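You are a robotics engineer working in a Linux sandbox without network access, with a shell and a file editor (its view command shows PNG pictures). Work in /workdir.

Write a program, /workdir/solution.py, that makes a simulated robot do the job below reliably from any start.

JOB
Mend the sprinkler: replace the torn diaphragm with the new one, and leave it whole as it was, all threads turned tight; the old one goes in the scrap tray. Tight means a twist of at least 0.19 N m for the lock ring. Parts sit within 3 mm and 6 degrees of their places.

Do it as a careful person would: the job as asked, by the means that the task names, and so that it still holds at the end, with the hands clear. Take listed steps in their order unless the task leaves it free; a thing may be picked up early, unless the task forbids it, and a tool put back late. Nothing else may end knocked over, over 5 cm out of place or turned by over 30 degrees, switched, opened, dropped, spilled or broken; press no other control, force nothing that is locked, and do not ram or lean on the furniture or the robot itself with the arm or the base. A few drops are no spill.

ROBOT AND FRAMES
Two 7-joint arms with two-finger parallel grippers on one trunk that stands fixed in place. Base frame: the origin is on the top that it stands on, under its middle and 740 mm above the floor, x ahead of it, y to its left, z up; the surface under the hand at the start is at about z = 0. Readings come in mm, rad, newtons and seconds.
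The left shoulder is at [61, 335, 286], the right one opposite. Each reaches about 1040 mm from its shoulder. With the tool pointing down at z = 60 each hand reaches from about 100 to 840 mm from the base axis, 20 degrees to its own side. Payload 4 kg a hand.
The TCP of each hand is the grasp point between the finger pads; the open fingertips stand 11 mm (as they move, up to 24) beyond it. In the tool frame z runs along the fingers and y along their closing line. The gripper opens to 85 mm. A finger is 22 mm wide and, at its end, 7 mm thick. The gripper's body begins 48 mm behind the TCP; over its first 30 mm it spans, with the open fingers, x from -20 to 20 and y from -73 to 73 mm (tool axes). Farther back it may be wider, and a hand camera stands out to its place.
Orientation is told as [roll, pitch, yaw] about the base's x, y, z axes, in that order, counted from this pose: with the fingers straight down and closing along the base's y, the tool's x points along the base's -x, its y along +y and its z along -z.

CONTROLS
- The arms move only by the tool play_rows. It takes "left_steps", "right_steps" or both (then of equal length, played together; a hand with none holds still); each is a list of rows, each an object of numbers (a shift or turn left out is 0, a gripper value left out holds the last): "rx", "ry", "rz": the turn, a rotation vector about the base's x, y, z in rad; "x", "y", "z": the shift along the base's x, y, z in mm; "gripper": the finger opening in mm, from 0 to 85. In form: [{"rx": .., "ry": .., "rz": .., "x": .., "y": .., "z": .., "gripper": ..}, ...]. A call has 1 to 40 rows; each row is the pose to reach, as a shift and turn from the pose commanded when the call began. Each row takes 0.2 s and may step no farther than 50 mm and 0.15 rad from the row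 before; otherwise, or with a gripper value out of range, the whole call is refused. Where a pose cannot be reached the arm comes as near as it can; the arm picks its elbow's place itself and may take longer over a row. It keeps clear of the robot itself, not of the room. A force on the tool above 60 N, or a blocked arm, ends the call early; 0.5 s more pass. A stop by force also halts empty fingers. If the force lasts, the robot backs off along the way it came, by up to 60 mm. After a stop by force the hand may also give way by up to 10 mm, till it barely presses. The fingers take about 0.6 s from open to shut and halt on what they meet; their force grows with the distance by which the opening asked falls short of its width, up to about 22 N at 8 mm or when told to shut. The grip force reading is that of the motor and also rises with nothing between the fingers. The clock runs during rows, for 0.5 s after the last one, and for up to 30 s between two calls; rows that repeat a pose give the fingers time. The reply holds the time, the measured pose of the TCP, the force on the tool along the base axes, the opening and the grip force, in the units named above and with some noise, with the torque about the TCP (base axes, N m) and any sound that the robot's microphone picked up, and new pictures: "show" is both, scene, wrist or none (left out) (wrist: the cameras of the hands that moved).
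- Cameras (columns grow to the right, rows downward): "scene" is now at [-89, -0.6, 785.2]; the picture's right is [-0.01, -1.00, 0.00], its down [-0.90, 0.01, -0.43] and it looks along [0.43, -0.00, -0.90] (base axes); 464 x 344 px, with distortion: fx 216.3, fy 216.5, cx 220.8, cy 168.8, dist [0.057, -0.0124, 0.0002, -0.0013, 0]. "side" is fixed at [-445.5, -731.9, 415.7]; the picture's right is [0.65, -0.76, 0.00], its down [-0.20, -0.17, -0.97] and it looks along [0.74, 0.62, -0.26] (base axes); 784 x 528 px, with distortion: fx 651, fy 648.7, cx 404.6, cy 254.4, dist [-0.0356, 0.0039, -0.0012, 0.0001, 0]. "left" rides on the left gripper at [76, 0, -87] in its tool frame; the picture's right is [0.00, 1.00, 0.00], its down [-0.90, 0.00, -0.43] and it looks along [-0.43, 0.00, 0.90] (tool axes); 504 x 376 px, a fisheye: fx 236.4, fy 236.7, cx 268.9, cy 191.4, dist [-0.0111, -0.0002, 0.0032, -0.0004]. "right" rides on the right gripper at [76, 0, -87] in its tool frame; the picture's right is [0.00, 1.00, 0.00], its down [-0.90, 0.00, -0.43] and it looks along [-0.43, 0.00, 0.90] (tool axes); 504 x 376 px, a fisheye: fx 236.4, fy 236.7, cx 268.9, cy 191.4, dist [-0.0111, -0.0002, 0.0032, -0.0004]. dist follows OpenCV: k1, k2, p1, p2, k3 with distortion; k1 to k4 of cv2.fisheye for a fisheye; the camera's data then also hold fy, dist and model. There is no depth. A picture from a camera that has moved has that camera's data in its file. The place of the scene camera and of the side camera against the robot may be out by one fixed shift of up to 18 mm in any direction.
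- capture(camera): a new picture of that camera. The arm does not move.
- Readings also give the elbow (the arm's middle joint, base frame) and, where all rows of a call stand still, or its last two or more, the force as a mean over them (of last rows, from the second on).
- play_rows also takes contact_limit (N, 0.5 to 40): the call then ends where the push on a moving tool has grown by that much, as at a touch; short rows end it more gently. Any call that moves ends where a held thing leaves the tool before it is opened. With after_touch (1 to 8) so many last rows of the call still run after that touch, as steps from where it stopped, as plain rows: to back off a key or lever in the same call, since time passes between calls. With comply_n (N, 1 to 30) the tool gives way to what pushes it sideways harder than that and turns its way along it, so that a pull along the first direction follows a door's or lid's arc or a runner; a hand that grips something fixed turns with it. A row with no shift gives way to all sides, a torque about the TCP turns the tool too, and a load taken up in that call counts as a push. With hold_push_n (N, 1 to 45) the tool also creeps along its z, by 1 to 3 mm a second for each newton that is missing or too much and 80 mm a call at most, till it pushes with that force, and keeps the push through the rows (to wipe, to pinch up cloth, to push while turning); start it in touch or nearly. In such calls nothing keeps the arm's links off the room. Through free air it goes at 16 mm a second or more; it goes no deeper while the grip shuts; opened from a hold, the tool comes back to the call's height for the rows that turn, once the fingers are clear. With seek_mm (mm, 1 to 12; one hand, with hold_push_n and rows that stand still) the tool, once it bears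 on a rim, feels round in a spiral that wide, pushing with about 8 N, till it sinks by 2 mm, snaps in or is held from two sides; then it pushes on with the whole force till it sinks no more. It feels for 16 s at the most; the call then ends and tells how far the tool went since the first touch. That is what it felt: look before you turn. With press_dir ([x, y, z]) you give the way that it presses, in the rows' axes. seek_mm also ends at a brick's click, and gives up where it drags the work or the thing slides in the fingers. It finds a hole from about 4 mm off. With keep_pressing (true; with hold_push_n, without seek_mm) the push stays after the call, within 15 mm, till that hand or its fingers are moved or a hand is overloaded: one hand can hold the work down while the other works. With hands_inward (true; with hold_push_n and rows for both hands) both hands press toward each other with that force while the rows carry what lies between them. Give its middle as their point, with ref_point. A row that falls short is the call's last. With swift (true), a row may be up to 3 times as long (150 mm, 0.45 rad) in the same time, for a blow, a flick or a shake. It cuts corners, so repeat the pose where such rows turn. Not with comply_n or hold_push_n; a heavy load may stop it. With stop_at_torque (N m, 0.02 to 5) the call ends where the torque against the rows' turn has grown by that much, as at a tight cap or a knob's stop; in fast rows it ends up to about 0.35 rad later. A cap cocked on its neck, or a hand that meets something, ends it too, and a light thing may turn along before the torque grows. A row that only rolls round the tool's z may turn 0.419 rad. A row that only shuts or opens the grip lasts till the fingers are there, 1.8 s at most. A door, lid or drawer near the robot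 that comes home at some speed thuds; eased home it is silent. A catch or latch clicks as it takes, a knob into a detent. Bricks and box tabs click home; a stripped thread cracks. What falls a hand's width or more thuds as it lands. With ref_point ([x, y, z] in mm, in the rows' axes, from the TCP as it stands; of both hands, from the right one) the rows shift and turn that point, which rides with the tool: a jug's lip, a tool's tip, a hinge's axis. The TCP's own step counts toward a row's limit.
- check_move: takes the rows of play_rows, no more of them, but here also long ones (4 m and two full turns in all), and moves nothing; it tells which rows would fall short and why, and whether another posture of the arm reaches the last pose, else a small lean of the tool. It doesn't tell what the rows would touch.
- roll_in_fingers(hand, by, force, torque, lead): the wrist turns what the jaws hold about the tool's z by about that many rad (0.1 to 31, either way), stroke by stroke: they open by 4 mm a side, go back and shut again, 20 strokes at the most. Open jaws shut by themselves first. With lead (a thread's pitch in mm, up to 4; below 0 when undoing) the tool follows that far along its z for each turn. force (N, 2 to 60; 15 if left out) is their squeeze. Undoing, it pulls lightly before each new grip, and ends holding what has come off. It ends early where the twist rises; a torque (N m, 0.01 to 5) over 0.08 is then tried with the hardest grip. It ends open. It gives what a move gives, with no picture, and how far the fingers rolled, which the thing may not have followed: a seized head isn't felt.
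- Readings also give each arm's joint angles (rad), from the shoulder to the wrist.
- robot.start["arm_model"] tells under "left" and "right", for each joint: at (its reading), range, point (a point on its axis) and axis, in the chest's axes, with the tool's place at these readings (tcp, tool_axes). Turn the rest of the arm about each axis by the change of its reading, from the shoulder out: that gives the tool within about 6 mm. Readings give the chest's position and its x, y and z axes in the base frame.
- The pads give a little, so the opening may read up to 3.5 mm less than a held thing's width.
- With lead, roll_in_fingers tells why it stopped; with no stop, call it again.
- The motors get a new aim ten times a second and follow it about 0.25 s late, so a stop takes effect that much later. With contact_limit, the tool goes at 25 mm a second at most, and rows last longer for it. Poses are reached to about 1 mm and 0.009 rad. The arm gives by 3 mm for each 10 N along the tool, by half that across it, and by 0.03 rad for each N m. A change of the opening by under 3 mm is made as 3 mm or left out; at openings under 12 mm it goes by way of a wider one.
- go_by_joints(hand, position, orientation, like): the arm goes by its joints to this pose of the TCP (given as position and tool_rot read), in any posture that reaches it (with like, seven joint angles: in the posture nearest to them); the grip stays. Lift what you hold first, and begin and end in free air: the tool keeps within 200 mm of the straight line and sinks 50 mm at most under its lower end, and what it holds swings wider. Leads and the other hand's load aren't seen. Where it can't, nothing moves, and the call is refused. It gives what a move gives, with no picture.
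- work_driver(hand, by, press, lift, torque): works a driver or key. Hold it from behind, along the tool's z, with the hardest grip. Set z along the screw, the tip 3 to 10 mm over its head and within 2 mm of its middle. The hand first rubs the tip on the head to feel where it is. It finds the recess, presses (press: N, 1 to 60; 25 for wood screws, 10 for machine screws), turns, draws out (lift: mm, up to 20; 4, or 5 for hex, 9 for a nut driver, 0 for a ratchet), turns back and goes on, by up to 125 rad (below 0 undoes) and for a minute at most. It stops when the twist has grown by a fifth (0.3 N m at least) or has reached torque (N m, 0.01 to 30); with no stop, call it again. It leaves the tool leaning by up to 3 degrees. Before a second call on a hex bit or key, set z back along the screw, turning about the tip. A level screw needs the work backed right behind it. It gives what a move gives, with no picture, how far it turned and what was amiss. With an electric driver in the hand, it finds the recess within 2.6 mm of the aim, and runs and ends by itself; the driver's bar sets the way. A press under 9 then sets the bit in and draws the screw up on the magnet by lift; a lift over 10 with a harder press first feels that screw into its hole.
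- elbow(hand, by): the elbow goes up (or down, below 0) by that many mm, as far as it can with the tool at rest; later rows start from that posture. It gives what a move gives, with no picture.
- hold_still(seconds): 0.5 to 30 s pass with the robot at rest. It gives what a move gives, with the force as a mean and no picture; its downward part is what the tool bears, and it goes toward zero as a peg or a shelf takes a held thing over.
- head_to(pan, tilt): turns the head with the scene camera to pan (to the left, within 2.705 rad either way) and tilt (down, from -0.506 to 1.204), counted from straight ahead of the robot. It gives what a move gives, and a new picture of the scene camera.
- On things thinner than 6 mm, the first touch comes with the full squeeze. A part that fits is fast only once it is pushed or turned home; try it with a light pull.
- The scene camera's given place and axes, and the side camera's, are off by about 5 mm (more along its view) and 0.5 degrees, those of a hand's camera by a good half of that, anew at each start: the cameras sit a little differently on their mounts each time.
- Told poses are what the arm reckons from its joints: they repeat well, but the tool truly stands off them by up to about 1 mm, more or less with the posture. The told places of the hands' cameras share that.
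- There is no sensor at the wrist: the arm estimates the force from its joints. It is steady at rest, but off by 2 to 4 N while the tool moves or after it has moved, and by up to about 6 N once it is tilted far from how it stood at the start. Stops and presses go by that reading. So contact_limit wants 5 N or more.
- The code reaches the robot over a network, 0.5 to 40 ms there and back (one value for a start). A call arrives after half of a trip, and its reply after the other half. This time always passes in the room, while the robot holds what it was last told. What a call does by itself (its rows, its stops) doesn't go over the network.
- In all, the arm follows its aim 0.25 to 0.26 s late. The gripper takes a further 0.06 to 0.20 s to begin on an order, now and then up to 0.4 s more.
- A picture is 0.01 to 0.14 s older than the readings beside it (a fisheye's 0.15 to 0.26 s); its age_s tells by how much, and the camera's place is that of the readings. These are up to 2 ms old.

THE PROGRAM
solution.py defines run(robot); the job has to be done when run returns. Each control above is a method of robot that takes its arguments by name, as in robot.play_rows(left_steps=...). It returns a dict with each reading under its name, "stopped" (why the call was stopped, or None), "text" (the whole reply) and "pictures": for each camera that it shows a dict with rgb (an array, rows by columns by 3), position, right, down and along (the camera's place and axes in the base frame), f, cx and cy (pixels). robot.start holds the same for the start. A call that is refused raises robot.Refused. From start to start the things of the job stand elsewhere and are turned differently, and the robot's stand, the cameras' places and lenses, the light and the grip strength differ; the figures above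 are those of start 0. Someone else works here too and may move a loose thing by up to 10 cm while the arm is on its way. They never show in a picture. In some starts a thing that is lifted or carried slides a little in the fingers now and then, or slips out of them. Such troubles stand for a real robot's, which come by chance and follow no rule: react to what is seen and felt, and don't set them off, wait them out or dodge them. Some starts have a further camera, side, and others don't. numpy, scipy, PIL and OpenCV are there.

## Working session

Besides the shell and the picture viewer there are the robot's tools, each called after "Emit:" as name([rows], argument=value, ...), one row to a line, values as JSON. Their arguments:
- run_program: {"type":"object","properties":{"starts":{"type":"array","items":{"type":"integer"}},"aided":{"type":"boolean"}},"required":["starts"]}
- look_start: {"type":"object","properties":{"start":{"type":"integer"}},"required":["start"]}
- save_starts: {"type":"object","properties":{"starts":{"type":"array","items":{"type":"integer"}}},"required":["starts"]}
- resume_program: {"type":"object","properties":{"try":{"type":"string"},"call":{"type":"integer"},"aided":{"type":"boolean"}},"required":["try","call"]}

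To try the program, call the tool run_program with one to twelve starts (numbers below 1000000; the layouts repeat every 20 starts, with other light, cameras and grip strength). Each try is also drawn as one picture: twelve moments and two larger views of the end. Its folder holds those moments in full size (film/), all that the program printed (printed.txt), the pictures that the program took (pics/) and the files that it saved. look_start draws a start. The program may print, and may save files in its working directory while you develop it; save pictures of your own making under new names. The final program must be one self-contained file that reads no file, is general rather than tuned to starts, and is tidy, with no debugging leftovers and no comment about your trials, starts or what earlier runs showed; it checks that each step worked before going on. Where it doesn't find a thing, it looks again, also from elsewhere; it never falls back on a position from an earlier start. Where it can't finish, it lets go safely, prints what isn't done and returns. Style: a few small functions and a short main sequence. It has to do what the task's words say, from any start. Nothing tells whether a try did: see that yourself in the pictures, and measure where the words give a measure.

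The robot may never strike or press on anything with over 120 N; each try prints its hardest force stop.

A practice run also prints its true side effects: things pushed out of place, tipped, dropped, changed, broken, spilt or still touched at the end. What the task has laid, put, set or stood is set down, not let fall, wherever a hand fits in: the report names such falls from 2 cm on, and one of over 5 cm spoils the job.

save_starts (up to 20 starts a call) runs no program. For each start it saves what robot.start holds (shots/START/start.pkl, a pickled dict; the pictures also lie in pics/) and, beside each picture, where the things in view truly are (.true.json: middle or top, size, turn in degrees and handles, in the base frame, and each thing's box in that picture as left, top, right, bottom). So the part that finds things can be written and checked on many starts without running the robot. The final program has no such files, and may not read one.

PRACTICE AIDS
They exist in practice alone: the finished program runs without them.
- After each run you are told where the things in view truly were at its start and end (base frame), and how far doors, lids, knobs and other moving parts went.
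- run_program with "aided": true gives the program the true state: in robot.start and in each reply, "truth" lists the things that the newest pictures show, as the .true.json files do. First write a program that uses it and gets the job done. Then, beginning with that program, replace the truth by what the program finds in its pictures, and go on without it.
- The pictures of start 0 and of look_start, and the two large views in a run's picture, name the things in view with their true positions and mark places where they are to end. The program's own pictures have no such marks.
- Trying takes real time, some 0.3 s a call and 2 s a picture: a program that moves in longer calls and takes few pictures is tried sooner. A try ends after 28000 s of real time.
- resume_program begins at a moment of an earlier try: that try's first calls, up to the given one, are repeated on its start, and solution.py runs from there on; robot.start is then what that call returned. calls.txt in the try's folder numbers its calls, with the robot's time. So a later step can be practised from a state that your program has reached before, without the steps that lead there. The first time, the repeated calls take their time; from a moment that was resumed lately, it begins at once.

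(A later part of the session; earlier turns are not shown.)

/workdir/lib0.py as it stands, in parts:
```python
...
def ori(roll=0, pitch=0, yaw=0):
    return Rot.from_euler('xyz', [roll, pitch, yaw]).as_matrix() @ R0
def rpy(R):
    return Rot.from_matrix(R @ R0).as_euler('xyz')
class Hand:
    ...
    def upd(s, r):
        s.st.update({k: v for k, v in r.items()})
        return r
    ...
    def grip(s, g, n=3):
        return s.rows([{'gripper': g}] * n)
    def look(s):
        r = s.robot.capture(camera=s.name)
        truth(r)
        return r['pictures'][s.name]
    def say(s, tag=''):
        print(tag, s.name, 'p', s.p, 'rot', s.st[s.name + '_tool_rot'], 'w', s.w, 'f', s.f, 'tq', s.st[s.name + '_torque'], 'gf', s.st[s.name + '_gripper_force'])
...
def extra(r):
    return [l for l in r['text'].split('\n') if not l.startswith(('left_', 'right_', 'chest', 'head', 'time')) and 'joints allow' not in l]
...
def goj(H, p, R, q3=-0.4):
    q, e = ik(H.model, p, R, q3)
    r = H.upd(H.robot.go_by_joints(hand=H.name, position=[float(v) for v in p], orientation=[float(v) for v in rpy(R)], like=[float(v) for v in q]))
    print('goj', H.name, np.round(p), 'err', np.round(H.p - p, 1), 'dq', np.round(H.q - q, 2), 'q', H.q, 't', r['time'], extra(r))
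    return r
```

```bash
cd /workdir; cat >> lib0.py <<'E'
class Arm(Hand):
    """tracks the commanded pose"""
    def __init__(s, robot, name, st):
        Hand.__init__(s, robot, name, st); s.model = st['arm_model'][name]; s.ap, s.aR = s.p, s.R
    def jump(s, p, R, q3=-0.4):
        goj(s, np.array(p, float), R, q3); s.ap, s.aR = np.array(p, float), R
    def go(s, p=None, R=None, step=45, turn=0.14, grip=None, hold=0, **kw):
        p = s.ap if p is None else np.array(p, float); R = s.aR if R is None else R
        d = p - s.ap; w = Rot.from_matrix(R @ s.aR.T).as_rotvec()
        n = int(max(1, np.ceil(np.linalg.norm(d) / step), np.ceil(np.linalg.norm(w) / turn)))
        rows = [dict(zip(('x', 'y', 'z', 'rx', 'ry', 'rz'), map(float, np.r_[d, w] * (k + 1) / n))) for k in range(n)]
        if grip is not None:
            for r in rows: r['gripper'] = grip
        r = s.rows(rows + [rows[-1]] * hold, **kw)
        if r['stopped'] or extra(r):
            print('NOTE', s.name, np.round(p, 1), [e[:150] for e in extra(r)])
        t = 1
        if r['stopped']:
            if np.linalg.norm(w) > 0.05: t = Rot.from_matrix(s.R @ s.aR.T).as_rotvec() @ w / (w @ w)
            elif d @ d > 0: t = (s.p - s.ap) @ d / (d @ d)
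        s.ap, s.aR = s.ap + t * d, Rot.from_rotvec(t * w).as_matrix() @ s.aR
        return r
    def z(s, z, **kw): return s.go([s.ap[0], s.ap[1], z], **kw)
def T(r, *names):
    return [(t['name'], t['centre'], t['yaw'], t['tilt']) for t in r['truth'] if t['name'] in names]
E
cat > e8.py <<'E'
def probe(H, c, ztop, zlow, offs, name):
    for dx, dy in offs:
        H.go([c[0] + dx, c[1] + dy, ztop])
        r = H.z(zlow, step=2, contact_limit=6)
        print(name, 'off', (dx, dy), 'to', H.p, 'f', H.f, T(H.robot.capture(camera=H.name), name))
        if (dx, dy) != (0, 0): H.z(ztop, step=4)
def run(robot):
    st = dict(robot.start)
    L, H = Arm(robot, 'left', st), Arm(robot, 'right', st)
    L.jump([171, -133, 150], ori())
    L.z(60, grip=40); L.look()
    L.z(29); L.grip(0); L.say('new')
    L.z(140); L.look()
    L.jump([260, 120, 140], ori()); L.look()
    probe(L, (260, 120), 103, 80, [(4, 0), (-3, 0), (2, 0), (0, 3), (0, -2), (0, 0)], 'diaphragm')
    L.grip(30); L.z(200); L.look()
    L.jump([330, 600, 330], ori(0, 0, -0.5))
    H.jump([386, -80, 140], ori())
    H.z(46, grip=40); H.grip(0); H.say('spring')
    H.z(70, step=4); H.z(140)
    H.go([260, 120, 140]); H.look()
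    probe(H, (260, 120), 112, 92, [(4, 0), (-3, 0), (2, 0), (0, 3), (0, -2), (0, 0)], 'valve spring')
    H.grip(30); H.z(150); H.look()
    H.go([380, 110, 150], grip=60); H.z(37); H.grip(25); H.z(150); H.go([260, 120, 150]); H.look()
    probe(H, (260, 120), 135, 90, [(5, 0), (-3, 0), (2, 0), (0, 3), (0, -2), (0, 0)], 'valve bonnet')
    H.grip(60); H.z(160); H.look()
    H.go([260, -100, 160], grip=85); H.z(22); H.grip(50); H.z(160); H.go([260, 120, 160]); H.look()
    probe(H, (260, 120), 130, 70, [(4, 0), (-3, 0), (2, 0), (0, 3), (0, -2), (0, 0)], 'lock ring')
E
cat lib0.py e8.py > solution.py
```

```text
(no output)
```

Emit:
resume_program(try="009_start1", call=78, aided=true)

```text
start 1: the program ran to its end; ended at 419 s after 130 calls; force stops 0; side effects: valve ring is still touched; picture: runs/010_start1/film.png
truly, at the start (base frame, mm): diaphragm middle [171.0, -133.0, 11.0], turned -86.0 degrees; valve bonnet middle [260.0, 120.0, 80.0], turned -90.0 degrees; lock ring middle [260.0, 120.0, 60.0], turned -90.0 degrees; valve scrap top [385.0, -80.0, 4.0], turned -90.0 degrees; leaflet middle [604.0, 216.0, 133.0], turned -87.0 degrees; scrap tray middle [385.0, -80.0, 11.0], turned -90.0 degrees
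truly, at the end (base frame, mm): diaphragm middle [165.0, -64.0, 11.0], turned -84.0 degrees; valve spring middle [260.0, 120.0, 66.0], turned -90.0 degrees; valve bonnet middle [260.0, 119.0, 77.0], turned -90.0 degrees; lock ring middle [260.0, 120.0, 69.0], turned 32.0 degrees; torn diaphragm middle [386.0, -80.0, 15.0], turned -90.0 degrees; valve scrap top [385.0, -80.0, 4.0], turned -90.0 degrees; scrap tray middle [385.0, -80.0, 11.0], turned -90.0 degrees; leaflet middle [604.0, 216.0, 133.0], turned -87.0 degrees
.4 119.2  96.1] f [-0.5 -0.2  1.1] [('valve bonnet', [260.0, 119.0, 77.0], -90.0, 0)]
NOTE right [260. 120.  90.] ["stopped in row 23 (right hand): the force on the tool changed by as much as was asked; the commanded pose now lies on the row's line, as far along as "]
valve bonnet off (0, 0) to [260.2 120.   95.9] f [-0.5 -0.2  1.6] [('valve bonnet', [260.0, 120.0, 77.0], -90.0, 0)]
      T: diaphragm [165, -64, 11] y-84 t0; spring [260, 120, 66] y-90 t0; bonnet [260, 120, 77] y-90 t0; lock ring [260, -100, 10] y31 t0; torn diaphragm [386, -80, 15] y-90 t0
      T: diaphragm [165, -64, 11] y-84 t0; spring [260, 120, 66] y-90 t0; bonnet [260, 120, 77] y-90 t0; lock ring [260, 119, 148] y31 t0; torn diaphragm [386, -80, 15] y-90 t0
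NOTE right [264. 120.  70.] ["stopped in row 21 (right hand): the force on the tool changed by as much as was asked; the commanded pose now lies on the row's line, as far along as "]
lock ring off (4, 0) to [263.  120.3  93.6] f [-1.6 -0.2  1.8] [('lock ring', [263.0, 120.0, 82.0], 31.0, 2)]
NOTE right [257. 120.  70.] ["stopped in row 21 (right hand): the force on the tool changed by as much as was asked; the commanded pose now lies on the row's line, as far along as "]
lock ring off (-3, 0) to [257.2 120.3  93.3] f [ 0.1 -1.4  0.9] [('lock ring', [257.0, 120.0, 82.0], 32.0, 3)]
NOTE right [262. 120.  70.] ["stopped in row 20 (right hand): the force on the tool changed by as much as was asked; the commanded pose now lies on the row's line, as far along as "]
lock ring off (2, 0) to [262.4 120.1  94.6] f [-0.3  0.   1.4] [('lock ring', [262.0, 120.0, 83.0], 32.0, 3)]
NOTE right [260. 123.  70.] ["stopped in row 21 (right hand): the force on the tool changed by as much as was asked; the commanded pose now lies on the row's line, as far along as "]
lock ring off (0, 3) to [259.5 122.6  93.5] f [ 0.  -1.3  0.5] [('lock ring', [260.0, 122.0, 82.0], 32.0, 3)]
NOTE right [260. 118.  70.] ["stopped in row 21 (right hand): the force on the tool changed by as much as was asked; the commanded pose now lies on the row's line, as far along as "]
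lock ring off (0, -2) to [259.8 118.2  93. ] f [-0.1 -1.   1.1] [('lock ring', [260.0, 118.0, 81.0], 32.0, 3)]
NOTE right [260. 120.  70.] ["stopped in row 27 (right hand): the force on the tool changed by as much as was asked; the commanded pose now lies on the row's line, as far along as "]
lock ring off (0, 0) to [259.9 120.2  80.6] f [-1.2 -0.2  1.6] [('lock ring', [260.0, 120.0, 69.0], 32.0, 3)]
```

```bash
cd /workdir; cat runs/010_start1/printed.txt | grep -v "^NOTE.*changed by as" | cut -c1-200 | sed 's/; torn.*//'; tail -1 runs/010_start1/calls.txt
```

```text
goj left [ 171. -133.  150.] err [ 0.4  0.  -0.2] dq [-0.01  0.   -0.01 -0.    0.01  0.   -0.  ] q [ 1.07   0.597 -0.41   1.63   0.276  0.972  1.573] t 201.8 []
      T: diaphragm [165, -64, 11] y-84 t0; spring [386, -80, 27] y-90 t0; bonnet [380, 110, 19] y-90 t0; lock ring [260, -100, 10] y31 t0
new left p [ 171.  -132.6   28.9] rot [0.002, 0.0, -0.002] w 0.0 f [ 1.4  1.3 -0.3] tq [-0.18, 0.26, -0.03] gf 26.5
      T: diaphragm [165, -64, 11] y-84 t0; spring [386, -80, 27] y-90 t0; bonnet [380, 110, 19] y-90 t0; lock ring [260, -100, 10] y31 t0
goj left [260. 120. 140.] err [0.4 0.  0.7] dq [-0.03  0.   -0.03 -0.    0.01  0.   -0.01] q [ 0.443  0.257 -0.428  2.232  0.164  0.681  2.152] t 209.2 []
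      T: diaphragm [165, -64, 11] y-84 t0; spring [386, -80, 27] y-90 t0; bonnet [380, 110, 19] y-90 t0; lock ring [260, -100, 10] y31 t0
diaphragm off (4, 0) to [264.1 120.2  82.2] f [-0.6  1.   1.2] [('diaphragm', [165.0, -64.0, 11.0], -84.0, 0)]
diaphragm off (-3, 0) to [256.5 120.6  82. ] f [1.  1.5 0.6] [('diaphragm', [165.0, -64.0, 11.0], -84.0, 0)]
diaphragm off (2, 0) to [261.8 120.6  82.1] f [0.7 0.9 2. ] [('diaphragm', [165.0, -64.0, 11.0], -84.0, 0)]
diaphragm off (0, 3) to [259.6 123.2  82.1] f [1.4 1.4 1.2] [('diaphragm', [165.0, -64.0, 11.0], -84.0, 0)]
diaphragm off (0, -2) to [260.3 117.6  82. ] f [1.6 0.8 0.9] [('diaphragm', [165.0, -64.0, 11.0], -84.0, 0)]
diaphragm off (0, 0) to [259.9 120.5  82.1] f [0.9 1.2 1.2] [('diaphragm', [165.0, -64.0, 11.0], -84.0, 0)]
      T: diaphragm [165, -64, 11] y-84 t0; spring [386, -80, 27] y-90 t0; bonnet [380, 110, 19] y-90 t0; lock ring [260, -100, 10] y31 t0
goj left [330. 600. 330.] err [ 0.   0.4 -0.1] dq [ 0.05 -0.01  0.06  0.   -0.01 -0.    0.02] q [-1.065  0.194 -0.339  1.58   0.065  1.379 -1.916] t 256.8 []
goj right [386. -80. 140.] err [0.2 0.1 0.2] dq [ 0.01 -0.    0.01 -0.   -0.    0.    0.01] q [ 0.374  0.485 -0.389  1.866  0.243  0.838  2.257] t 269.5 []
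spring right p [386.1 -80.   45.9] rot [-0.003, 0.0, 0.002] w 14.1 f [-0.4 -1.1  1.1] tq [0.23, -0.14, 0.04] gf 33.0
      T: diaphragm [165, -64, 11] y-84 t0; spring [261, 120, 122] y-90 t0; bonnet [380, 110, 19] y-90 t0; lock ring [260, -100, 10] y31 t0
valve spring off (4, 0) to [264.3 119.8  92.3] f [ 0.2 -0.3  0.4] [('valve spring', [264.0, 120.0, 73.0], -90.0, 0)]
valve spring off (-3, 0) to [257.2 119.6  92.3] f [-0.7  0.2  0.8] [('valve spring', [257.0, 120.0, 73.0], -90.0, 0)]
valve spring off (2, 0) to [262.1 119.8  91.5] f [-0.1  0.   1.6] [('valve spring', [262.0, 120.0, 73.0], -90.0, 0)]
valve spring off (0, 3) to [260.3 122.9  91.5] f [-0.1 -1.   0. ] [('valve spring', [260.0, 123.0, 73.0], -90.0, 0)]
valve spring off (0, -2) to [260.3 118.   92.2] f [0.1 0.1 0.7] [('valve spring', [260.0, 118.0, 73.0], -90.0, 0)]
valve spring off (0, 0) to [260.2 120.2  92.1] f [-0.2 -0.3  0.3] [('valve spring', [260.0, 120.0, 73.0], -90.0, 0)]
      T: diaphragm [165, -64, 11] y-84 t0; spring [259, 122, 66] y-90 t0; bonnet [380, 110, 19] y-90 t0; lock ring [260, -100, 10] y31 t0
      T: diaphragm [165, -64, 11] y-84 t0; spring [259, 122, 66] y-90 t0; bonnet [260, 120, 131] y-90 t0; lock ring [260, -100, 10] y31 t0
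valve bonnet off (5, 0) to [264.8 120.  112.3] f [-0.5 -0.4  1.6] [('valve bonnet', [265.0, 120.0, 92.0], -90.0, 0)]
valve bonnet off (-3, 0) to [257.6 120.  101.8] f [ 0.6 -0.2  0.4] [('valve bonnet', [257.0, 120.0, 82.0], -90.0, 2)]
valve bonnet off (2, 0) to [261.2 120.5  96.1] f [-0.7 -0.2  1.6] [('valve bonnet', [261.0, 120.0, 77.0], -90.0, 0)]
valve bonnet off (0, 3) to [259.6 122.7 102. ] f [ 0.5 -0.1  1.5] [('valve bonnet', [259.0, 123.0, 83.0], -90.0, 0)]
valve bonnet off (0, -2) to [260.4 119.2  96.1] f [-0.5 -0.2  1.1] [('valve bonnet', [260.0, 119.0, 77.0], -90.0, 0)]
valve bonnet off (0, 0) to [260.2 120.   95.9] f [-0.5 -0.2  1.6] [('valve bonnet', [260.0, 120.0, 77.0], -90.0, 0)]
      T: diaphragm [165, -64, 11] y-84 t0; spring [260, 120, 66] y-90 t0; bonnet [260, 120, 77] y-90 t0; lock ring [260, -100, 10] y31 t0
      T: diaphragm [165, -64, 11] y-84 t0; spring [260, 120, 66] y-90 t0; bonnet [260, 120, 77] y-90 t0; lock ring [260, 119, 148] y31 t0
lock ring off (4, 0) to [263.  120.3  93.6] f [-1.6 -0.2  1.8] [('lock ring', [263.0, 120.0, 82.0], 31.0, 2)]
lock ring off (-3, 0) to [257.2 120.3  93.3] f [ 0.1 -1.4  0.9] [('lock ring', [257.0, 120.0, 82.0], 32.0, 3)]
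lock ring off (2, 0) to [262.4 120.1  94.6] f [-0.3  0.   1.4] [('lock ring', [262.0, 120.0, 83.0], 32.0, 3)]
lock ring off (0, 3) to [259.5 122.6  93.5] f [ 0.  -1.3  0.5] [('lock ring', [260.0, 122.0, 82.0], 32.0, 3)]
lock ring off (0, -2) to [259.8 118.2  93. ] f [-0.1 -1.   1.1] [('lock ring', [260.0, 118.0, 81.0], 32.0, 3)]
lock ring off (0, 0) to [259.9 120.2  80.6] f [-1.2 -0.2  1.6] [('lock ring', [260.0, 120.0, 69.0], 32.0, 3)]
208 418.8 s capture
```

```bash
cd /workdir; python3 - <<'E'
s=open('lib0.py').read()
s=s.replace("        if r['stopped'] or extra(r):\n","        if (r['stopped'] or extra(r)) and 'changed by as much' not in r['text']:\n")
open('lib0.py','w').write(s)
s=open('e8.py').read()
s=s.replace("""    L.z(60, grip=40); L.look()
""","""    L.look()
    L.z(60, grip=40); c = T(robot.capture(camera='left'), 'diaphragm')[0][1]; print(c)
    L.z(80); L.go([c[0], c[1], 80]); L.look()
""")
s=s.replace("[(5, 0), (-3, 0), (2, 0), (0, 3), (0, -2), (0, 0)]","[(0,0)]")
s=s.replace("[(4, 0), (-3, 0), (2, 0), (0, 3), (0, -2), (0, 0)], 'lock","[(1.3, 0), (0, 0)], 'lock")
s=s.replace("[(4, 0), (-3, 0), (2, 0), (0, 3), (0, -2), (0, 0)], 'valve sp","[(0, 3), (0, -2), (1.5, 0), (-2.5, 0), (0, 0)], 'valve sp")
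s=s.replace("[(4, 0), (-3, 0), (2, 0), (0, 3), (0, -2), (0, 0)], 'dia","[(0, 3), (0, -2), (2, 0), (-3, 0), (0, 0)], 'dia")
open('e8.py','w').write(s)
E
cat lib0.py e8.py > solution.py
```

```text
(no output)
```

Emit:
resume_program(try="009_start1", call=78, aided=true)

```text
start 1: the program ran to its end; ended at 332 s after 90 calls; force stops 0; side effects: valve ring is still touched; picture: runs/011_start1/film.png
truly, at the start (base frame, mm): diaphragm middle [171.0, -133.0, 11.0], turned -86.0 degrees; valve bonnet middle [260.0, 120.0, 80.0], turned -90.0 degrees; lock ring middle [260.0, 120.0, 60.0], turned -90.0 degrees; valve scrap top [385.0, -80.0, 4.0], turned -90.0 degrees; leaflet middle [604.0, 216.0, 133.0], turned -87.0 degrees; scrap tray middle [385.0, -80.0, 11.0], turned -90.0 degrees
truly, at the end (base frame, mm): diaphragm middle [261.0, 120.0, 69.0], turned -82.0 degrees; valve spring middle [261.0, 120.0, 81.0], turned -91.0 degrees; valve bonnet middle [260.0, 120.0, 80.0], turned -89.0 degrees; lock ring middle [260.0, 120.0, 68.0], turned 33.0 degrees; torn diaphragm middle [386.0, -80.0, 15.0], turned -90.0 degrees; valve scrap top [385.0, -80.0, 4.0], turned -90.0 degrees; scrap tray middle [385.0, -80.0, 11.0], turned -90.0 degrees; leaflet middle [604.0, 216.0, 133.0], turned -87.0 degrees
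gm [260, 120, 71] y-82 t5; spring [386, -80, 27] y-90 t0; bonnet [380, 110, 19] y-90 t0; lock ring [260, -100, 10] y31 t0; torn diaphragm [386, -80, 15] y-90 t0; long divider [331, -810, 24] y-90 t0; long divider [298, -810, 24] y-90 t0; glazed lid [470, -810, 14] y-90 t0
goj left [330. 600. 330.] err [0.2 0.3 0.4] dq [ 0.06 -0.01  0.08  0.   -0.02 -0.    0.02] q [-1.049  0.19  -0.318  1.581  0.059  1.377 -1.918] t 247.7 []
goj right [386. -80. 140.] err [ 0.5 -0.1  0.3] dq [ 0. -0. -0. -0.  0.  0. -0.] q [ 0.365  0.485 -0.401  1.868  0.251  0.838  2.25 ] t 260.4 []
spring right p [385.9 -79.8  46.1] rot [-0.004, 0.0, 0.002] w 14.1 f [ 0.9 -1.   0.1] tq [0.14, 0.14, 0.09] gf 33.1
      T: diaphragm [260, 120, 71] y-82 t5; spring [261, 120, 122] y-90 t0; bonnet [380, 110, 19] y-90 t0; lock ring [260, -100, 10] y31 t0; torn diaphragm [386, -80, 15] y-90 t0
valve spring off (0, 3) to [261.4 123.8 102.9] f [-0.3 -0.5  1.8] [('valve spring', [261.0, 124.0, 87.0], -90.0, 0)]
valve spring off (0, -2) to [260.2 119.3  96.1] f [0.  1.  2.1] [('valve spring', [260.0, 119.0, 80.0], -90.0, 0)]
valve spring off (1.5, 0) to [261.2 120.4  96.7] f [-0.3 -0.9  2.1] [('valve spring', [261.0, 120.0, 81.0], -90.0, 0)]
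valve spring off (-2.5, 0) to [257.5 120.5 100.3] f [-0.4 -0.2  1.1] [('valve spring', [257.0, 120.0, 87.0], -90.0, 6)]
valve spring off (0, 0) to [260.3 120.1  96.4] f [-0.1 -1.   2.1] [('valve spring', [259.0, 120.0, 83.0], -91.0, 7)]
      T: diaphragm [261, 120, 69] y-82 t0; spring [261, 120, 81] y-91 t0; bonnet [380, 110, 19] y-90 t0; lock ring [260, -100, 10] y31 t0; torn diaphragm [386, -80, 15] y-90 t0
      T: diaphragm [261, 120, 69] y-82 t0; spring [261, 120, 81] y-91 t0; bonnet [260, 120, 132] y-90 t0; lock ring [260, -100, 10] y31 t0; torn diaphragm [386, -80, 15] y-90 t0
valve bonnet off (0, 0) to [260.3 120.   97.4] f [ 0.2 -1.   1.2] [('valve bonnet', [260.0, 120.0, 79.0], -90.0, 0)]
      T: diaphragm [261, 120, 69] y-82 t0; spring [261, 120, 81] y-91 t0; bonnet [260, 120, 80] y-90 t0; lock ring [260, -100, 10] y31 t0; torn diaphragm [386, -80, 15] y-90 t0
      T: diaphragm [261, 120, 69] y-82 t0; spring [261, 120, 81] y-91 t0; bonnet [260, 120, 80] y-90 t0; lock ring [260, 120, 147] y31 t0; torn diaphragm [386, -80, 15] y-90 t0
lock ring off (1.3, 0) to [260.4 120.2  79.7] f [-0.5  0.3  1.4] [('lock ring', [260.0, 120.0, 68.0], 32.0, 0)]
lock ring off (0, 0) to [260.6 120.1  79.6] f [0.1 0.  2.2] [('lock ring', [260.0, 120.0, 68.0], 33.0, 0)]
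```

```bash
cd /workdir; cat runs/011_start1/printed.txt | cut -c1-200 | sed 's/; torn.*//' | grep -v ^goj | head -18; tail -1 runs/011_start1/calls.txt
```

```text
      T: diaphragm [171, -133, 11] y-86 t0; spring [386, -80, 27] y-90 t0; bonnet [380, 110, 19] y-90 t0; lock ring [260, -100, 10] y31 t0
[165.0, -64.0, 11.0]
      T: diaphragm [165, -64, 11] y-84 t0; spring [386, -80, 27] y-90 t0; bonnet [380, 110, 19] y-90 t0; lock ring [260, -100, 10] y31 t0
new left p [164.8 -64.1  28.9] rot [0.003, 0.0, -0.002] w 12.3 f [0.1 1.7 0.5] tq [-0.31, -0.02, 0.08] gf 32.9
      T: diaphragm [165, -64, 123] y-84 t0; spring [386, -80, 27] y-90 t0; bonnet [380, 110, 19] y-90 t0; lock ring [260, -100, 10] y31 t0
      T: diaphragm [261, 120, 122] y-84 t0; spring [386, -80, 27] y-90 t0; bonnet [380, 110, 19] y-90 t0; lock ring [260, -100, 10] y31 t0
diaphragm off (0, 3) to [259.3 123.2  88.8] f [ 1.5  0.6 -0.2] [('diaphragm', [259.0, 123.0, 71.0], -83.0, 6)]
diaphragm off (0, -2) to [260.4 117.7  90.2] f [0.8 1.4 0.4] [('diaphragm', [260.0, 118.0, 72.0], -83.0, 5)]
diaphragm off (2, 0) to [262.1 119.4  90.1] f [-0.1  0.2  0.2] [('diaphragm', [262.0, 119.0, 72.0], -83.0, 7)]
diaphragm off (-3, 0) to [258.4 119.9  88.7] f [0.9 0.4 0.6] [('diaphragm', [258.0, 120.0, 71.0], -83.0, 6)]
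diaphragm off (0, 0) to [260.  119.8  88.9] f [0.3 2.1 2. ] [('diaphragm', [260.0, 120.0, 71.0], -83.0, 7)]
      T: diaphragm [260, 120, 71] y-82 t5; spring [386, -80, 27] y-90 t0; bonnet [380, 110, 19] y-90 t0; lock ring [260, -100, 10] y31 t0
spring right p [385.9 -79.8  46.1] rot [-0.004, 0.0, 0.002] w 14.1 f [ 0.9 -1.   0.1] tq [0.14, 0.14, 0.09] gf 33.1
      T: diaphragm [260, 120, 71] y-82 t5; spring [261, 120, 122] y-90 t0; bonnet [380, 110, 19] y-90 t0; lock ring [260, -100, 10] y31 t0
valve spring off (0, 3) to [261.4 123.8 102.9] f [-0.3 -0.5  1.8] [('valve spring', [261.0, 124.0, 87.0], -90.0, 0)]
valve spring off (0, -2) to [260.2 119.3  96.1] f [0.  1.  2.1] [('valve spring', [260.0, 119.0, 80.0], -90.0, 0)]
valve spring off (1.5, 0) to [261.2 120.4  96.7] f [-0.3 -0.9  2.1] [('valve spring', [261.0, 120.0, 81.0], -90.0, 0)]
valve spring off (-2.5, 0) to [257.5 120.5 100.3] f [-0.4 -0.2  1.1] [('valve spring', [257.0, 120.0, 87.0], -90.0, 6)]
168 332.4 s capture
```

```bash
cd /workdir; cat > e9.py <<'E'
def run(robot):
    st = dict(robot.start)
    H = Arm(robot, 'right', st)
    H.ap = np.array([260, 120, H.p[2]]); H.aR = ori()
    def show(tag):
        r = H.upd(robot.hold_still(seconds=0.5))
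        print(tag, 'yaw %.3f aim %.3f' % (st['right_tool_rot'][2], rpy(H.aR)[2]), 'p', H.p, 'f', r['right_mean force'], 'tq', st['right_torque'], 'w', H.w, T(r, 'lock ring'))
    H.look(); show('start')
    def turn(a, **kw):
        return H.go(H.ap + [0, 0, 3 * a / 6.283], Rot.from_rotvec([0, 0, a]).as_matrix() @ H.aR, **kw)
    H.z(H.ap[2] - 1); show('pressed')
    for k in range(9):
        for j in range(2):
            r = turn(-1.0, stop_at_torque=0.25); show('turn')
            if r['stopped']: print(r['stopped']); break
        if r['stopped']: break
        H.grip(74); show('open')
        H.go(R=ori()); H.grip(50); show('shut')
E
cat lib0.py e9.py > solution.py
```

```text
(no output)
```

Emit:
resume_program(try="011_start1", call=168, aided=true)

```text
start 1: the program ran to its end; ended at 447 s after 71 calls; force stops 0; side effects: valve ring is still touched; picture: runs/012_start1/film.png
truly, at the start (base frame, mm): diaphragm middle [171.0, -133.0, 11.0], turned -86.0 degrees; valve bonnet middle [260.0, 120.0, 80.0], turned -90.0 degrees; lock ring middle [260.0, 120.0, 60.0], turned -90.0 degrees; valve scrap top [385.0, -80.0, 4.0], turned -90.0 degrees; leaflet middle [604.0, 216.0, 133.0], turned -87.0 degrees; scrap tray middle [385.0, -80.0, 11.0], turned -90.0 degrees
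truly, at the end (base frame, mm): diaphragm middle [261.0, 120.0, 69.0], turned -82.0 degrees; valve spring middle [261.0, 120.0, 81.0], turned -91.0 degrees; valve bonnet middle [260.0, 120.0, 80.0], turned -89.0 degrees; lock ring middle [260.0, 120.0, 60.0], turned -129.0 degrees; torn diaphragm middle [386.0, -80.0, 15.0], turned -90.0 degrees; valve scrap top [385.0, -80.0, 4.0], turned -90.0 degrees; scrap tray middle [385.0, -80.0, 11.0], turned -90.0 degrees; leaflet middle [604.0, 216.0, 133.0], turned -87.0 degrees

shut yaw 0.000 aim -0.000 p [260.4 120.2  75.2] f [0.28, -0.76, 0.51] tq [0.07, 0.04, 0.05] w 60.1 [('lock ring', [260.0, 120.0, 64.0], -65.0, 0)]
turn yaw -1.002 aim -1.000 p [260.1 119.6  74.7] f [-0.16, 0.02, -0.09] tq [-0.01, -0.11, 0.04] w 60.1 [('lock ring', [260.0, 120.0, 64.0], -122.0, 0)]
turn yaw -1.998 aim -2.000 p [259.7 119.6  74.1] f [-1.91, -1.64, 0.98] tq [0.15, -0.04, 0.17] w 60.1 [('lock ring', [260.0, 120.0, 63.0], -179.0, 0)]
open yaw -2.000 aim -2.000 p [260.  120.   74.4] f [0.33, -0.67, 0.59] tq [0.17, -0.04, 0.13] w 73.9 [('lock ring', [260.0, 120.0, 63.0], -179.0, 0)]
shut yaw 0.004 aim -0.000 p [260.5 120.1  73.8] f [-0.46, 0.47, 1.24] tq [0.09, -0.28, 0.19] w 60.1 [('lock ring', [260.0, 120.0, 63.0], -179.0, 0)]
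turn yaw -1.003 aim -1.000 p [260.2 119.5  73.3] f [0.07, -0.61, 0.33] tq [0.07, -0.03, -0.02] w 60.1 [('lock ring', [260.0, 120.0, 63.0], 123.0, 0)]
turn yaw -1.996 aim -2.000 p [259.5 119.6  72.8] f [-2.82, -1.94, 0.91] tq [-0.1, -0.28, 0.11] w 60.1 [('lock ring', [260.0, 120.0, 62.0], 66.0, 0)]
open yaw -2.002 aim -2.000 p [260.8 119.9  72.7] f [-0.25, -0.97, -0.03] tq [0.11, -0.18, 0.01] w 73.9 [('lock ring', [260.0, 120.0, 62.0], 66.0, 0)]
shut yaw 0.000 aim -0.000 p [260.3 120.3  72.9] f [-0.26, 0.16, 1.43] tq [0.21, 0.03, 0.1] w 60.1 [('lock ring', [260.0, 120.0, 62.0], 66.0, 0)]
turn yaw -1.002 aim -1.000 p [260.1 119.9  72.3] f [-1.04, 0.31, 0.62] tq [0.01, -0.22, 0.1] w 60.1 [('lock ring', [260.0, 120.0, 62.0], 8.0, 0)]
turn yaw -2.004 aim -2.000 p [259.8 119.9  71.9] f [-2.49, -0.23, 0.04] tq [0.02, -0.12, 0.06] w 60.1 [('lock ring', [260.0, 120.0, 61.0], -49.0, 0)]
open yaw -2.004 aim -2.000 p [260.7 120.1  72. ] f [-0.63, 0.39, -0.33] tq [0.0, -0.16, 0.09] w 73.9 [('lock ring', [260.0, 120.0, 61.0], -49.0, 0)]
shut yaw -0.005 aim -0.000 p [259.9 120.3  71.7] f [0.09, -0.24, -0.42] tq [0.19, -0.03, 0.06] w 60.1 [('lock ring', [260.0, 120.0, 61.0], -49.0, 0)]
turn yaw -0.999 aim -1.000 p [259.9 120.2  71.2] f [-0.28, -0.71, 0.41] tq [0.02, -0.16, -0.11] w 60.1 [('lock ring', [260.0, 120.0, 61.0], -106.0, 0)]
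NOTE right [260.  120.   71.2] ['stopped in row 4 (right hand): the torque grew by the amount asked; the commanded pose is now the measured one']
turn yaw -1.403 aim -1.403 p [259.8 120.1  71. ] f [-0.55, -0.59, 0.25] tq [0.09, -0.03, -0.19] w 60.1 [('lock ring', [260.0, 120.0, 60.0], -129.0, 0)]
stopped in row 4 (right hand): the torque grew by the amount asked; the commanded pose is now the measured one
```

```bash
cd /workdir; cat runs/012_start1/printed.txt | cut -c1-200 | sed "s/('lock ring', //" | head -26; tail -1 runs/012_start1/calls.txt
```

```text
      T: diaphragm [261, 120, 69] y-82 t0; spring [261, 120, 81] y-91 t0; bonnet [260, 120, 80] y-89 t0; lock ring [260, 120, 68] y33 t0; torn diaphragm [386, -80, 15] y-90 t0
start yaw -0.002 aim 0.000 p [260.8 120.   79.8] f [0.17, 0.12, 1.81] tq [-0.05, -0.2, 0.18] w 59.2 [[260.0, 120.0, 68.0], 33.0, 0)]
pressed yaw -0.002 aim 0.000 p [260.8 120.   79.8] f [-0.11, -0.58, 4.21] tq [-0.06, -0.17, 0.18] w 58.7 [[260.0, 120.0, 68.0], 33.0, 0)]
turn yaw -0.998 aim -1.000 p [260.3 119.5  78.9] f [1.51, -2.73, 4.63] tq [0.26, 0.13, 0.21] w 58.7 [[260.0, 120.0, 67.0], -24.0, 0)]
turn yaw -1.997 aim -2.000 p [259.8 119.6  78.6] f [-2.21, -1.12, 3.43] tq [0.31, -0.12, -0.04] w 58.7 [[260.0, 120.0, 67.0], -82.0, 0)]
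open yaw -1.997 aim -2.000 p [260.3 120.   78. ] f [0.18, -0.35, 0.69] tq [0.25, -0.08, -0.07] w 74.4 [[260.0, 120.0, 67.0], -82.0, 0)]
shut yaw 0.002 aim -0.000 p [260.8 120.2  78. ] f [-0.45, 0.38, 1.89] tq [0.37, -0.15, 0.02] w 59.2 [[260.0, 120.0, 67.0], -82.0, 0)]
turn yaw -0.998 aim -1.000 p [260.4 119.5  77.5] f [-0.13, -4.1, 1.95] tq [0.28, -0.11, 0.02] w 59.2 [[260.0, 120.0, 66.0], -139.0, 0)]
turn yaw -1.997 aim -2.000 p [259.4 119.4  77. ] f [-0.51, -4.13, 1.09] tq [0.29, 0.03, 0.23] w 59.2 [[260.0, 120.0, 66.0], 164.0, 0)]
open yaw -1.997 aim -2.000 p [260.3 120.6  77.1] f [0.07, -0.61, 0.61] tq [0.27, -0.05, 0.14] w 74.4 [[260.0, 120.0, 66.0], 164.0, 0)]
shut yaw 0.000 aim -0.000 p [261.  120.1  77. ] f [-0.18, 1.05, -0.82] tq [0.12, -0.23, 0.0] w 59.6 [[260.0, 120.0, 66.0], 164.0, 0)]
turn yaw -1.006 aim -1.000 p [260.6 119.3  76.5] f [0.02, -3.48, -0.46] tq [0.24, -0.16, 0.09] w 59.6 [[260.0, 120.0, 65.0], 107.0, 0)]
turn yaw -2.002 aim -2.000 p [259.4 119.2  76.1] f [-1.67, -4.21, 1.21] tq [0.03, -0.24, -0.14] w 59.6 [[260.0, 120.0, 65.0], 50.0, 0)]
open yaw -2.002 aim -2.000 p [260.3 120.5  76. ] f [-0.13, -1.23, -0.02] tq [0.22, -0.1, -0.1] w 74.8 [[260.0, 120.0, 65.0], 50.0, 0)]
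shut yaw -0.002 aim -0.000 p [260.4 120.1  75.5] f [-0.66, 0.08, 1.54] tq [0.02, -0.12, -0.02] w 59.6 [[260.0, 120.0, 65.0], 50.0, 0)]
turn yaw -1.000 aim -1.000 p [260.2 119.8  75.1] f [-1.02, -0.64, -0.26] tq [0.11, -0.23, 0.09] w 59.6 [[260.0, 120.0, 65.0], -7.0, 0)]
turn yaw -2.002 aim -2.000 p [259.7 119.8  74.6] f [-2.13, -1.42, 1.13] tq [0.15, -0.05, 0.11] w 59.6 [[260.0, 120.0, 64.0], -65.0, 0)]
open yaw -2.002 aim -2.000 p [260.1 120.1  75.1] f [-0.62, -0.66, 0.59] tq [0.21, -0.15, 0.07] w 73.9 [[260.0, 120.0, 64.0], -65.0, 0)]
shut yaw 0.000 aim -0.000 p [260.4 120.2  75.2] f [0.28, -0.76, 0.51] tq [0.07, 0.04, 0.05] w 60.1 [[260.0, 120.0, 64.0], -65.0, 0)]
turn yaw -1.002 aim -1.000 p [260.1 119.6  74.7] f [-0.16, 0.02, -0.09] tq [-0.01, -0.11, 0.04] w 60.1 [[260.0, 120.0, 64.0], -122.0, 0)]
turn yaw -1.998 aim -2.000 p [259.7 119.6  74.1] f [-1.91, -1.64, 0.98] tq [0.15, -0.04, 0.17] w 60.1 [[260.0, 120.0, 63.0], -179.0, 0)]
open yaw -2.000 aim -2.000 p [260.  120.   74.4] f [0.33, -0.67, 0.59] tq [0.17, -0.04, 0.13] w 73.9 [[260.0, 120.0, 63.0], -179.0, 0)]
shut yaw 0.004 aim -0.000 p [260.5 120.1  73.8] f [-0.46, 0.47, 1.24] tq [0.09, -0.28, 0.19] w 60.1 [[260.0, 120.0, 63.0], -179.0, 0)]
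turn yaw -1.003 aim -1.000 p [260.2 119.5  73.3] f [0.07, -0.61, 0.33] tq [0.07, -0.03, -0.02] w 60.1 [[260.0, 120.0, 63.0], 123.0, 0)]
turn yaw -1.996 aim -2.000 p [259.5 119.6  72.8] f [-2.82, -1.94, 0.91] tq [-0.1, -0.28, 0.11] w 60.1 [[260.0, 120.0, 62.0], 66.0, 0)]
open yaw -2.002 aim -2.000 p [260.8 119.9  72.7] f [-0.25, -0.97, -0.03] tq [0.11, -0.18, 0.01] w 73.9 [[260.0, 120.0, 62.0], 66.0, 0)]
239 447.2 s hold_still
```

```bash
cd /workdir; cat > e10.py <<'E'
def run(robot):
    st = dict(robot.start)
    H = Arm(robot, 'right', st)
    H.ap = np.array([260, 120, H.p[2]])
    def show(r):
        print('yaw %.3f lag %.3f' % (st['right_tool_rot'][2], st['right_tool_rot'][2] - rpy(H.aR)[2]), 'f', H.f, 'tq', st['right_torque'], 'w', H.w, T(r, 'lock ring')[0][1:], extra(r))
    H.look()
    for k in range(32):
        r = H.go(H.ap, Rot.from_rotvec([0, 0, -0.03 if k < 24 else -0.08]).as_matrix() @ H.aR); show(r)
E
cat lib0.py e10.py > solution.py
```

```text
(no output)
```

Emit:
resume_program(try="012_start1", call=239, aided=true)

```text
start 1: the program ran to its end; ended at 470 s after 33 calls; force stops 0; side effects: valve ring is still touched; picture: runs/013_start1/film.png
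truly, at the start (base frame, mm): diaphragm middle [171.0, -133.0, 11.0], turned -86.0 degrees; valve bonnet middle [260.0, 120.0, 80.0], turned -90.0 degrees; lock ring middle [260.0, 120.0, 60.0], turned -90.0 degrees; valve scrap top [385.0, -80.0, 4.0], turned -90.0 degrees; leaflet middle [604.0, 216.0, 133.0], turned -87.0 degrees; scrap tray middle [385.0, -80.0, 11.0], turned -90.0 degrees
truly, at the end (base frame, mm): valve bonnet middle [260.0, 120.0, 80.0], turned -89.0 degrees; lock ring middle [260.0, 120.0, 60.0], turned -148.0 degrees; torn diaphragm middle [386.0, -80.0, 15.0], turned -90.0 degrees; valve scrap top [385.0, -80.0, 4.0], turned -90.0 degrees; scrap tray middle [385.0, -80.0, 11.0], turned -90.0 degrees; leaflet middle [604.0, 216.0, 133.0], turned -87.0 degrees
.4 -0.3  1.5] tq [0.16, -0.13, 0.42] w 60.1 ([260.0, 120.0, 60.0], -144.0, 0) []
yaw -1.688 lag 0.015 f [-0.2 -0.2  1.2] tq [0.06, -0.07, 0.41] w 60.1 ([260.0, 120.0, 60.0], -145.0, 0) []
yaw -1.718 lag 0.015 f [-0.1  0.1  1. ] tq [0.01, -0.13, 0.39] w 60.1 ([260.0, 120.0, 60.0], -147.0, 0) []
yaw -1.740 lag 0.023 f [ 0.1 -0.2  1. ] tq [0.05, -0.11, 0.57] w 60.1 ([260.0, 120.0, 60.0], -148.0, 0) []
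yaw -1.758 lag 0.035 f [0.3 0.4 0.4] tq [0.05, -0.12, 0.91] w 60.1 ([260.0, 120.0, 60.0], -148.0, 0) []
yaw -1.796 lag 0.027 f [0.  0.1 0.1] tq [0.1, -0.03, 0.86] w 60.1 ([260.0, 120.0, 60.0], -148.0, 0) []
yaw -1.828 lag 0.025 f [0.  0.2 0.7] tq [0.0, 0.02, 0.75] w 60.1 ([260.0, 120.0, 60.0], -148.0, 0) []
yaw -1.855 lag 0.028 f [0.2 0.2 1.2] tq [0.03, -0.04, 0.67] w 60.1 ([260.0, 120.0, 60.0], -148.0, 0) []
yaw -1.885 lag 0.028 f [0.2 0.1 1.5] tq [-0.02, -0.11, 0.59] w 59.6 ([260.0, 120.0, 60.0], -148.0, 0) []
yaw -1.925 lag 0.018 f [-0.6 -0.8  1.7] tq [0.09, 0.04, 0.38] w 59.6 ([260.0, 120.0, 60.0], -148.0, 0) []
yaw -1.957 lag 0.016 f [-0.4 -0.5  1.1] tq [0.16, 0.09, 0.45] w 59.2 ([260.0, 120.0, 60.0], -148.0, 0) []
yaw -1.979 lag 0.024 f [-0.1 -0.7  0.5] tq [0.18, 0.0, 0.55] w 59.2 ([260.0, 120.0, 60.0], -148.0, 0) []
yaw -2.000 lag 0.033 f [ 0.7 -0.7  0.6] tq [0.25, -0.05, 1.05] w 58.7 ([260.0, 120.0, 60.0], -148.0, 0) []
yaw -2.019 lag 0.044 f [ 1.2 -0.7  0.6] tq [0.2, 0.0, 1.22] w 58.7 ([260.0, 120.0, 60.0], -148.0, 0) []
yaw -2.061 lag 0.032 f [1.1 1.1 0.8] tq [0.14, 0.12, 1.05] w 59.6 ([260.0, 120.0, 60.0], -148.0, 0) []
yaw -2.088 lag 0.035 f [0.  0.  0.5] tq [0.22, 0.04, 1.02] w 59.6 ([260.0, 120.0, 60.0], -148.0, 0) []
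yaw -2.178 lag 0.025 f [ 0.1 -0.6  0.7] tq [0.22, -0.01, 0.76] w 60.1 ([260.0, 120.0, 60.0], -148.0, 0) []
yaw -2.259 lag 0.024 f [ 2.  -0.7  0.1] tq [0.21, 0.05, 0.61] w 60.1 ([260.0, 120.0, 60.0], -148.0, 0) []
yaw -2.349 lag 0.014 f [2.5 1.7 0.7] tq [0.05, 0.02, 0.41] w 59.2 ([260.0, 120.0, 60.0], -148.0, 0) []
yaw -2.407 lag 0.036 f [ 0.2 -1.7  1.3] tq [0.18, 0.09, 1.13] w 58.7 ([260.0, 120.0, 60.0], -148.0, 0) []
yaw -2.489 lag 0.034 f [ 3.2 -0.5  0.6] tq [0.36, 0.08, 0.94] w 59.6 ([260.0, 120.0, 60.0], -148.0, 0) []
yaw -2.576 lag 0.027 f [-1.1 -1.3  1.8] tq [0.06, -0.15, 0.76] w 60.1 ([260.0, 120.0, 60.0], -148.0, 0) []
yaw -2.663 lag 0.020 f [2.  1.6 0.7] tq [0.04, -0.04, 0.38] w 59.6 ([260.0, 120.0, 60.0], -148.0, 0) []
yaw -2.748 lag 0.015 f [-0.2 -1.9  1.3] tq [0.25, -0.01, 0.31] w 59.2 ([260.0, 120.0, 60.0], -148.0, 0) []
```

```bash
cd /workdir; cat runs/013_start1/printed.txt | cut -c1-200 | head -18
```

```text
      T: bonnet [260, 120, 80] y-89 t0; lock ring [260, 120, 60] y-129 t0; torn diaphragm [386, -80, 15] y-90 t0
yaw -1.422 lag 0.011 f [ 0. -1.  0.] tq [0.19, 0.0, 0.15] w 60.1 ([260.0, 120.0, 60.0], -130.0, 0) []
yaw -1.452 lag 0.011 f [ 0.2 -0.9 -0.2] tq [0.15, 0.03, 0.27] w 60.1 ([260.0, 120.0, 60.0], -132.0, 0) []
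yaw -1.480 lag 0.013 f [ 0.  -1.1 -0.2] tq [0.14, -0.01, 0.3] w 60.1 ([260.0, 120.0, 60.0], -134.0, 0) []
yaw -1.508 lag 0.015 f [ 0.  -0.9 -0.3] tq [0.14, -0.06, 0.31] w 60.1 ([260.0, 120.0, 60.0], -135.0, 0) []
yaw -1.538 lag 0.015 f [ 0.2 -0.9  0.3] tq [0.16, -0.08, 0.39] w 60.1 ([260.0, 120.0, 60.0], -137.0, 0) []
yaw -1.569 lag 0.014 f [-0.3 -0.6  0.4] tq [0.12, -0.14, 0.44] w 60.1 ([260.0, 120.0, 60.0], -139.0, 0) []
yaw -1.597 lag 0.016 f [-0.1 -0.7  0.8] tq [0.14, -0.02, 0.44] w 60.1 ([260.0, 120.0, 60.0], -140.0, 0) []
yaw -1.625 lag 0.018 f [-0.4 -0.9  1.8] tq [0.2, -0.14, 0.47] w 60.1 ([260.0, 120.0, 60.0], -142.0, 0) []
yaw -1.655 lag 0.018 f [-0.4 -0.3  1.5] tq [0.16, -0.13, 0.42] w 60.1 ([260.0, 120.0, 60.0], -144.0, 0) []
yaw -1.688 lag 0.015 f [-0.2 -0.2  1.2] tq [0.06, -0.07, 0.41] w 60.1 ([260.0, 120.0, 60.0], -145.0, 0) []
yaw -1.718 lag 0.015 f [-0.1  0.1  1. ] tq [0.01, -0.13, 0.39] w 60.1 ([260.0, 120.0, 60.0], -147.0, 0) []
yaw -1.740 lag 0.023 f [ 0.1 -0.2  1. ] tq [0.05, -0.11, 0.57] w 60.1 ([260.0, 120.0, 60.0], -148.0, 0) []
yaw -1.758 lag 0.035 f [0.3 0.4 0.4] tq [0.05, -0.12, 0.91] w 60.1 ([260.0, 120.0, 60.0], -148.0, 0) []
yaw -1.796 lag 0.027 f [0.  0.1 0.1] tq [0.1, -0.03, 0.86] w 60.1 ([260.0, 120.0, 60.0], -148.0, 0) []
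yaw -1.828 lag 0.025 f [0.  0.2 0.7] tq [0.0, 0.02, 0.75] w 60.1 ([260.0, 120.0, 60.0], -148.0, 0) []
yaw -1.855 lag 0.028 f [0.2 0.2 1.2] tq [0.03, -0.04, 0.67] w 60.1 ([260.0, 120.0, 60.0], -148.0, 0) []
yaw -1.885 lag 0.028 f [0.2 0.1 1.5] tq [-0.02, -0.11, 0.59] w 59.6 ([260.0, 120.0, 60.0], -148.0, 0) []
```

```bash
cd /workdir; cat > e11.py <<'E'
def run(robot):
    st = dict(robot.start)
    L, H = Arm(robot, 'left', st), Arm(robot, 'right', st)
    t = {x['name']: x for x in st['truth']}
    v = np.array(t['lock ring']['centre']); d = np.array(t['diaphragm']['centre'])
    L.z(400); H.z(400)
    H.jump([330, -600, 400], ori(0, 0, 0.5)); L.jump([330, 600, 400], ori(0, 0, -0.5))
    robot.head_to(pan=0, tilt=1.1)
    L.jump([v[0] + 40, v[1], 400], ori(0, 0, np.pi))
    L.go([v[0] + 20, v[1], 200]); L.say(); print(L.q); L.look()
    L.jump([v[0], v[1], 160], ori(0, 0, np.pi)); L.look()
    for g in (85, 70):
        L.grip(g)
        for z in (120, 72):
            s = ''
            for a in np.arange(-1.2, 1.21, 0.2):
                r = robot.check_move(left_steps=[{'rz': float(a)}, {'rz': float(a), 'z': z - 160.0}])
                s += '%.1f:%s ' % (a, 'ok' if 'every row' in r['text'] else r['text'].split('short by')[1][:6])
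            print(g, z, s)
    L.grip(40)
    L.go([v[0] + 30, -120, 170]); print(L.q)
    for yaw in (np.pi, -2.4, -1.57, -0.8, 0):
        try:
            L.jump([d[0], d[1], 150], ori(0, 0, yaw))
            print(yaw, robot.check_move(left_steps=[{'z': -121.0}])['text'])
            if yaw == np.pi: L.look()
        except robot.Refused as e: print(yaw, 'refused', e)
E
cat lib0.py e11.py > solution.py
```

```text
(no output)
```

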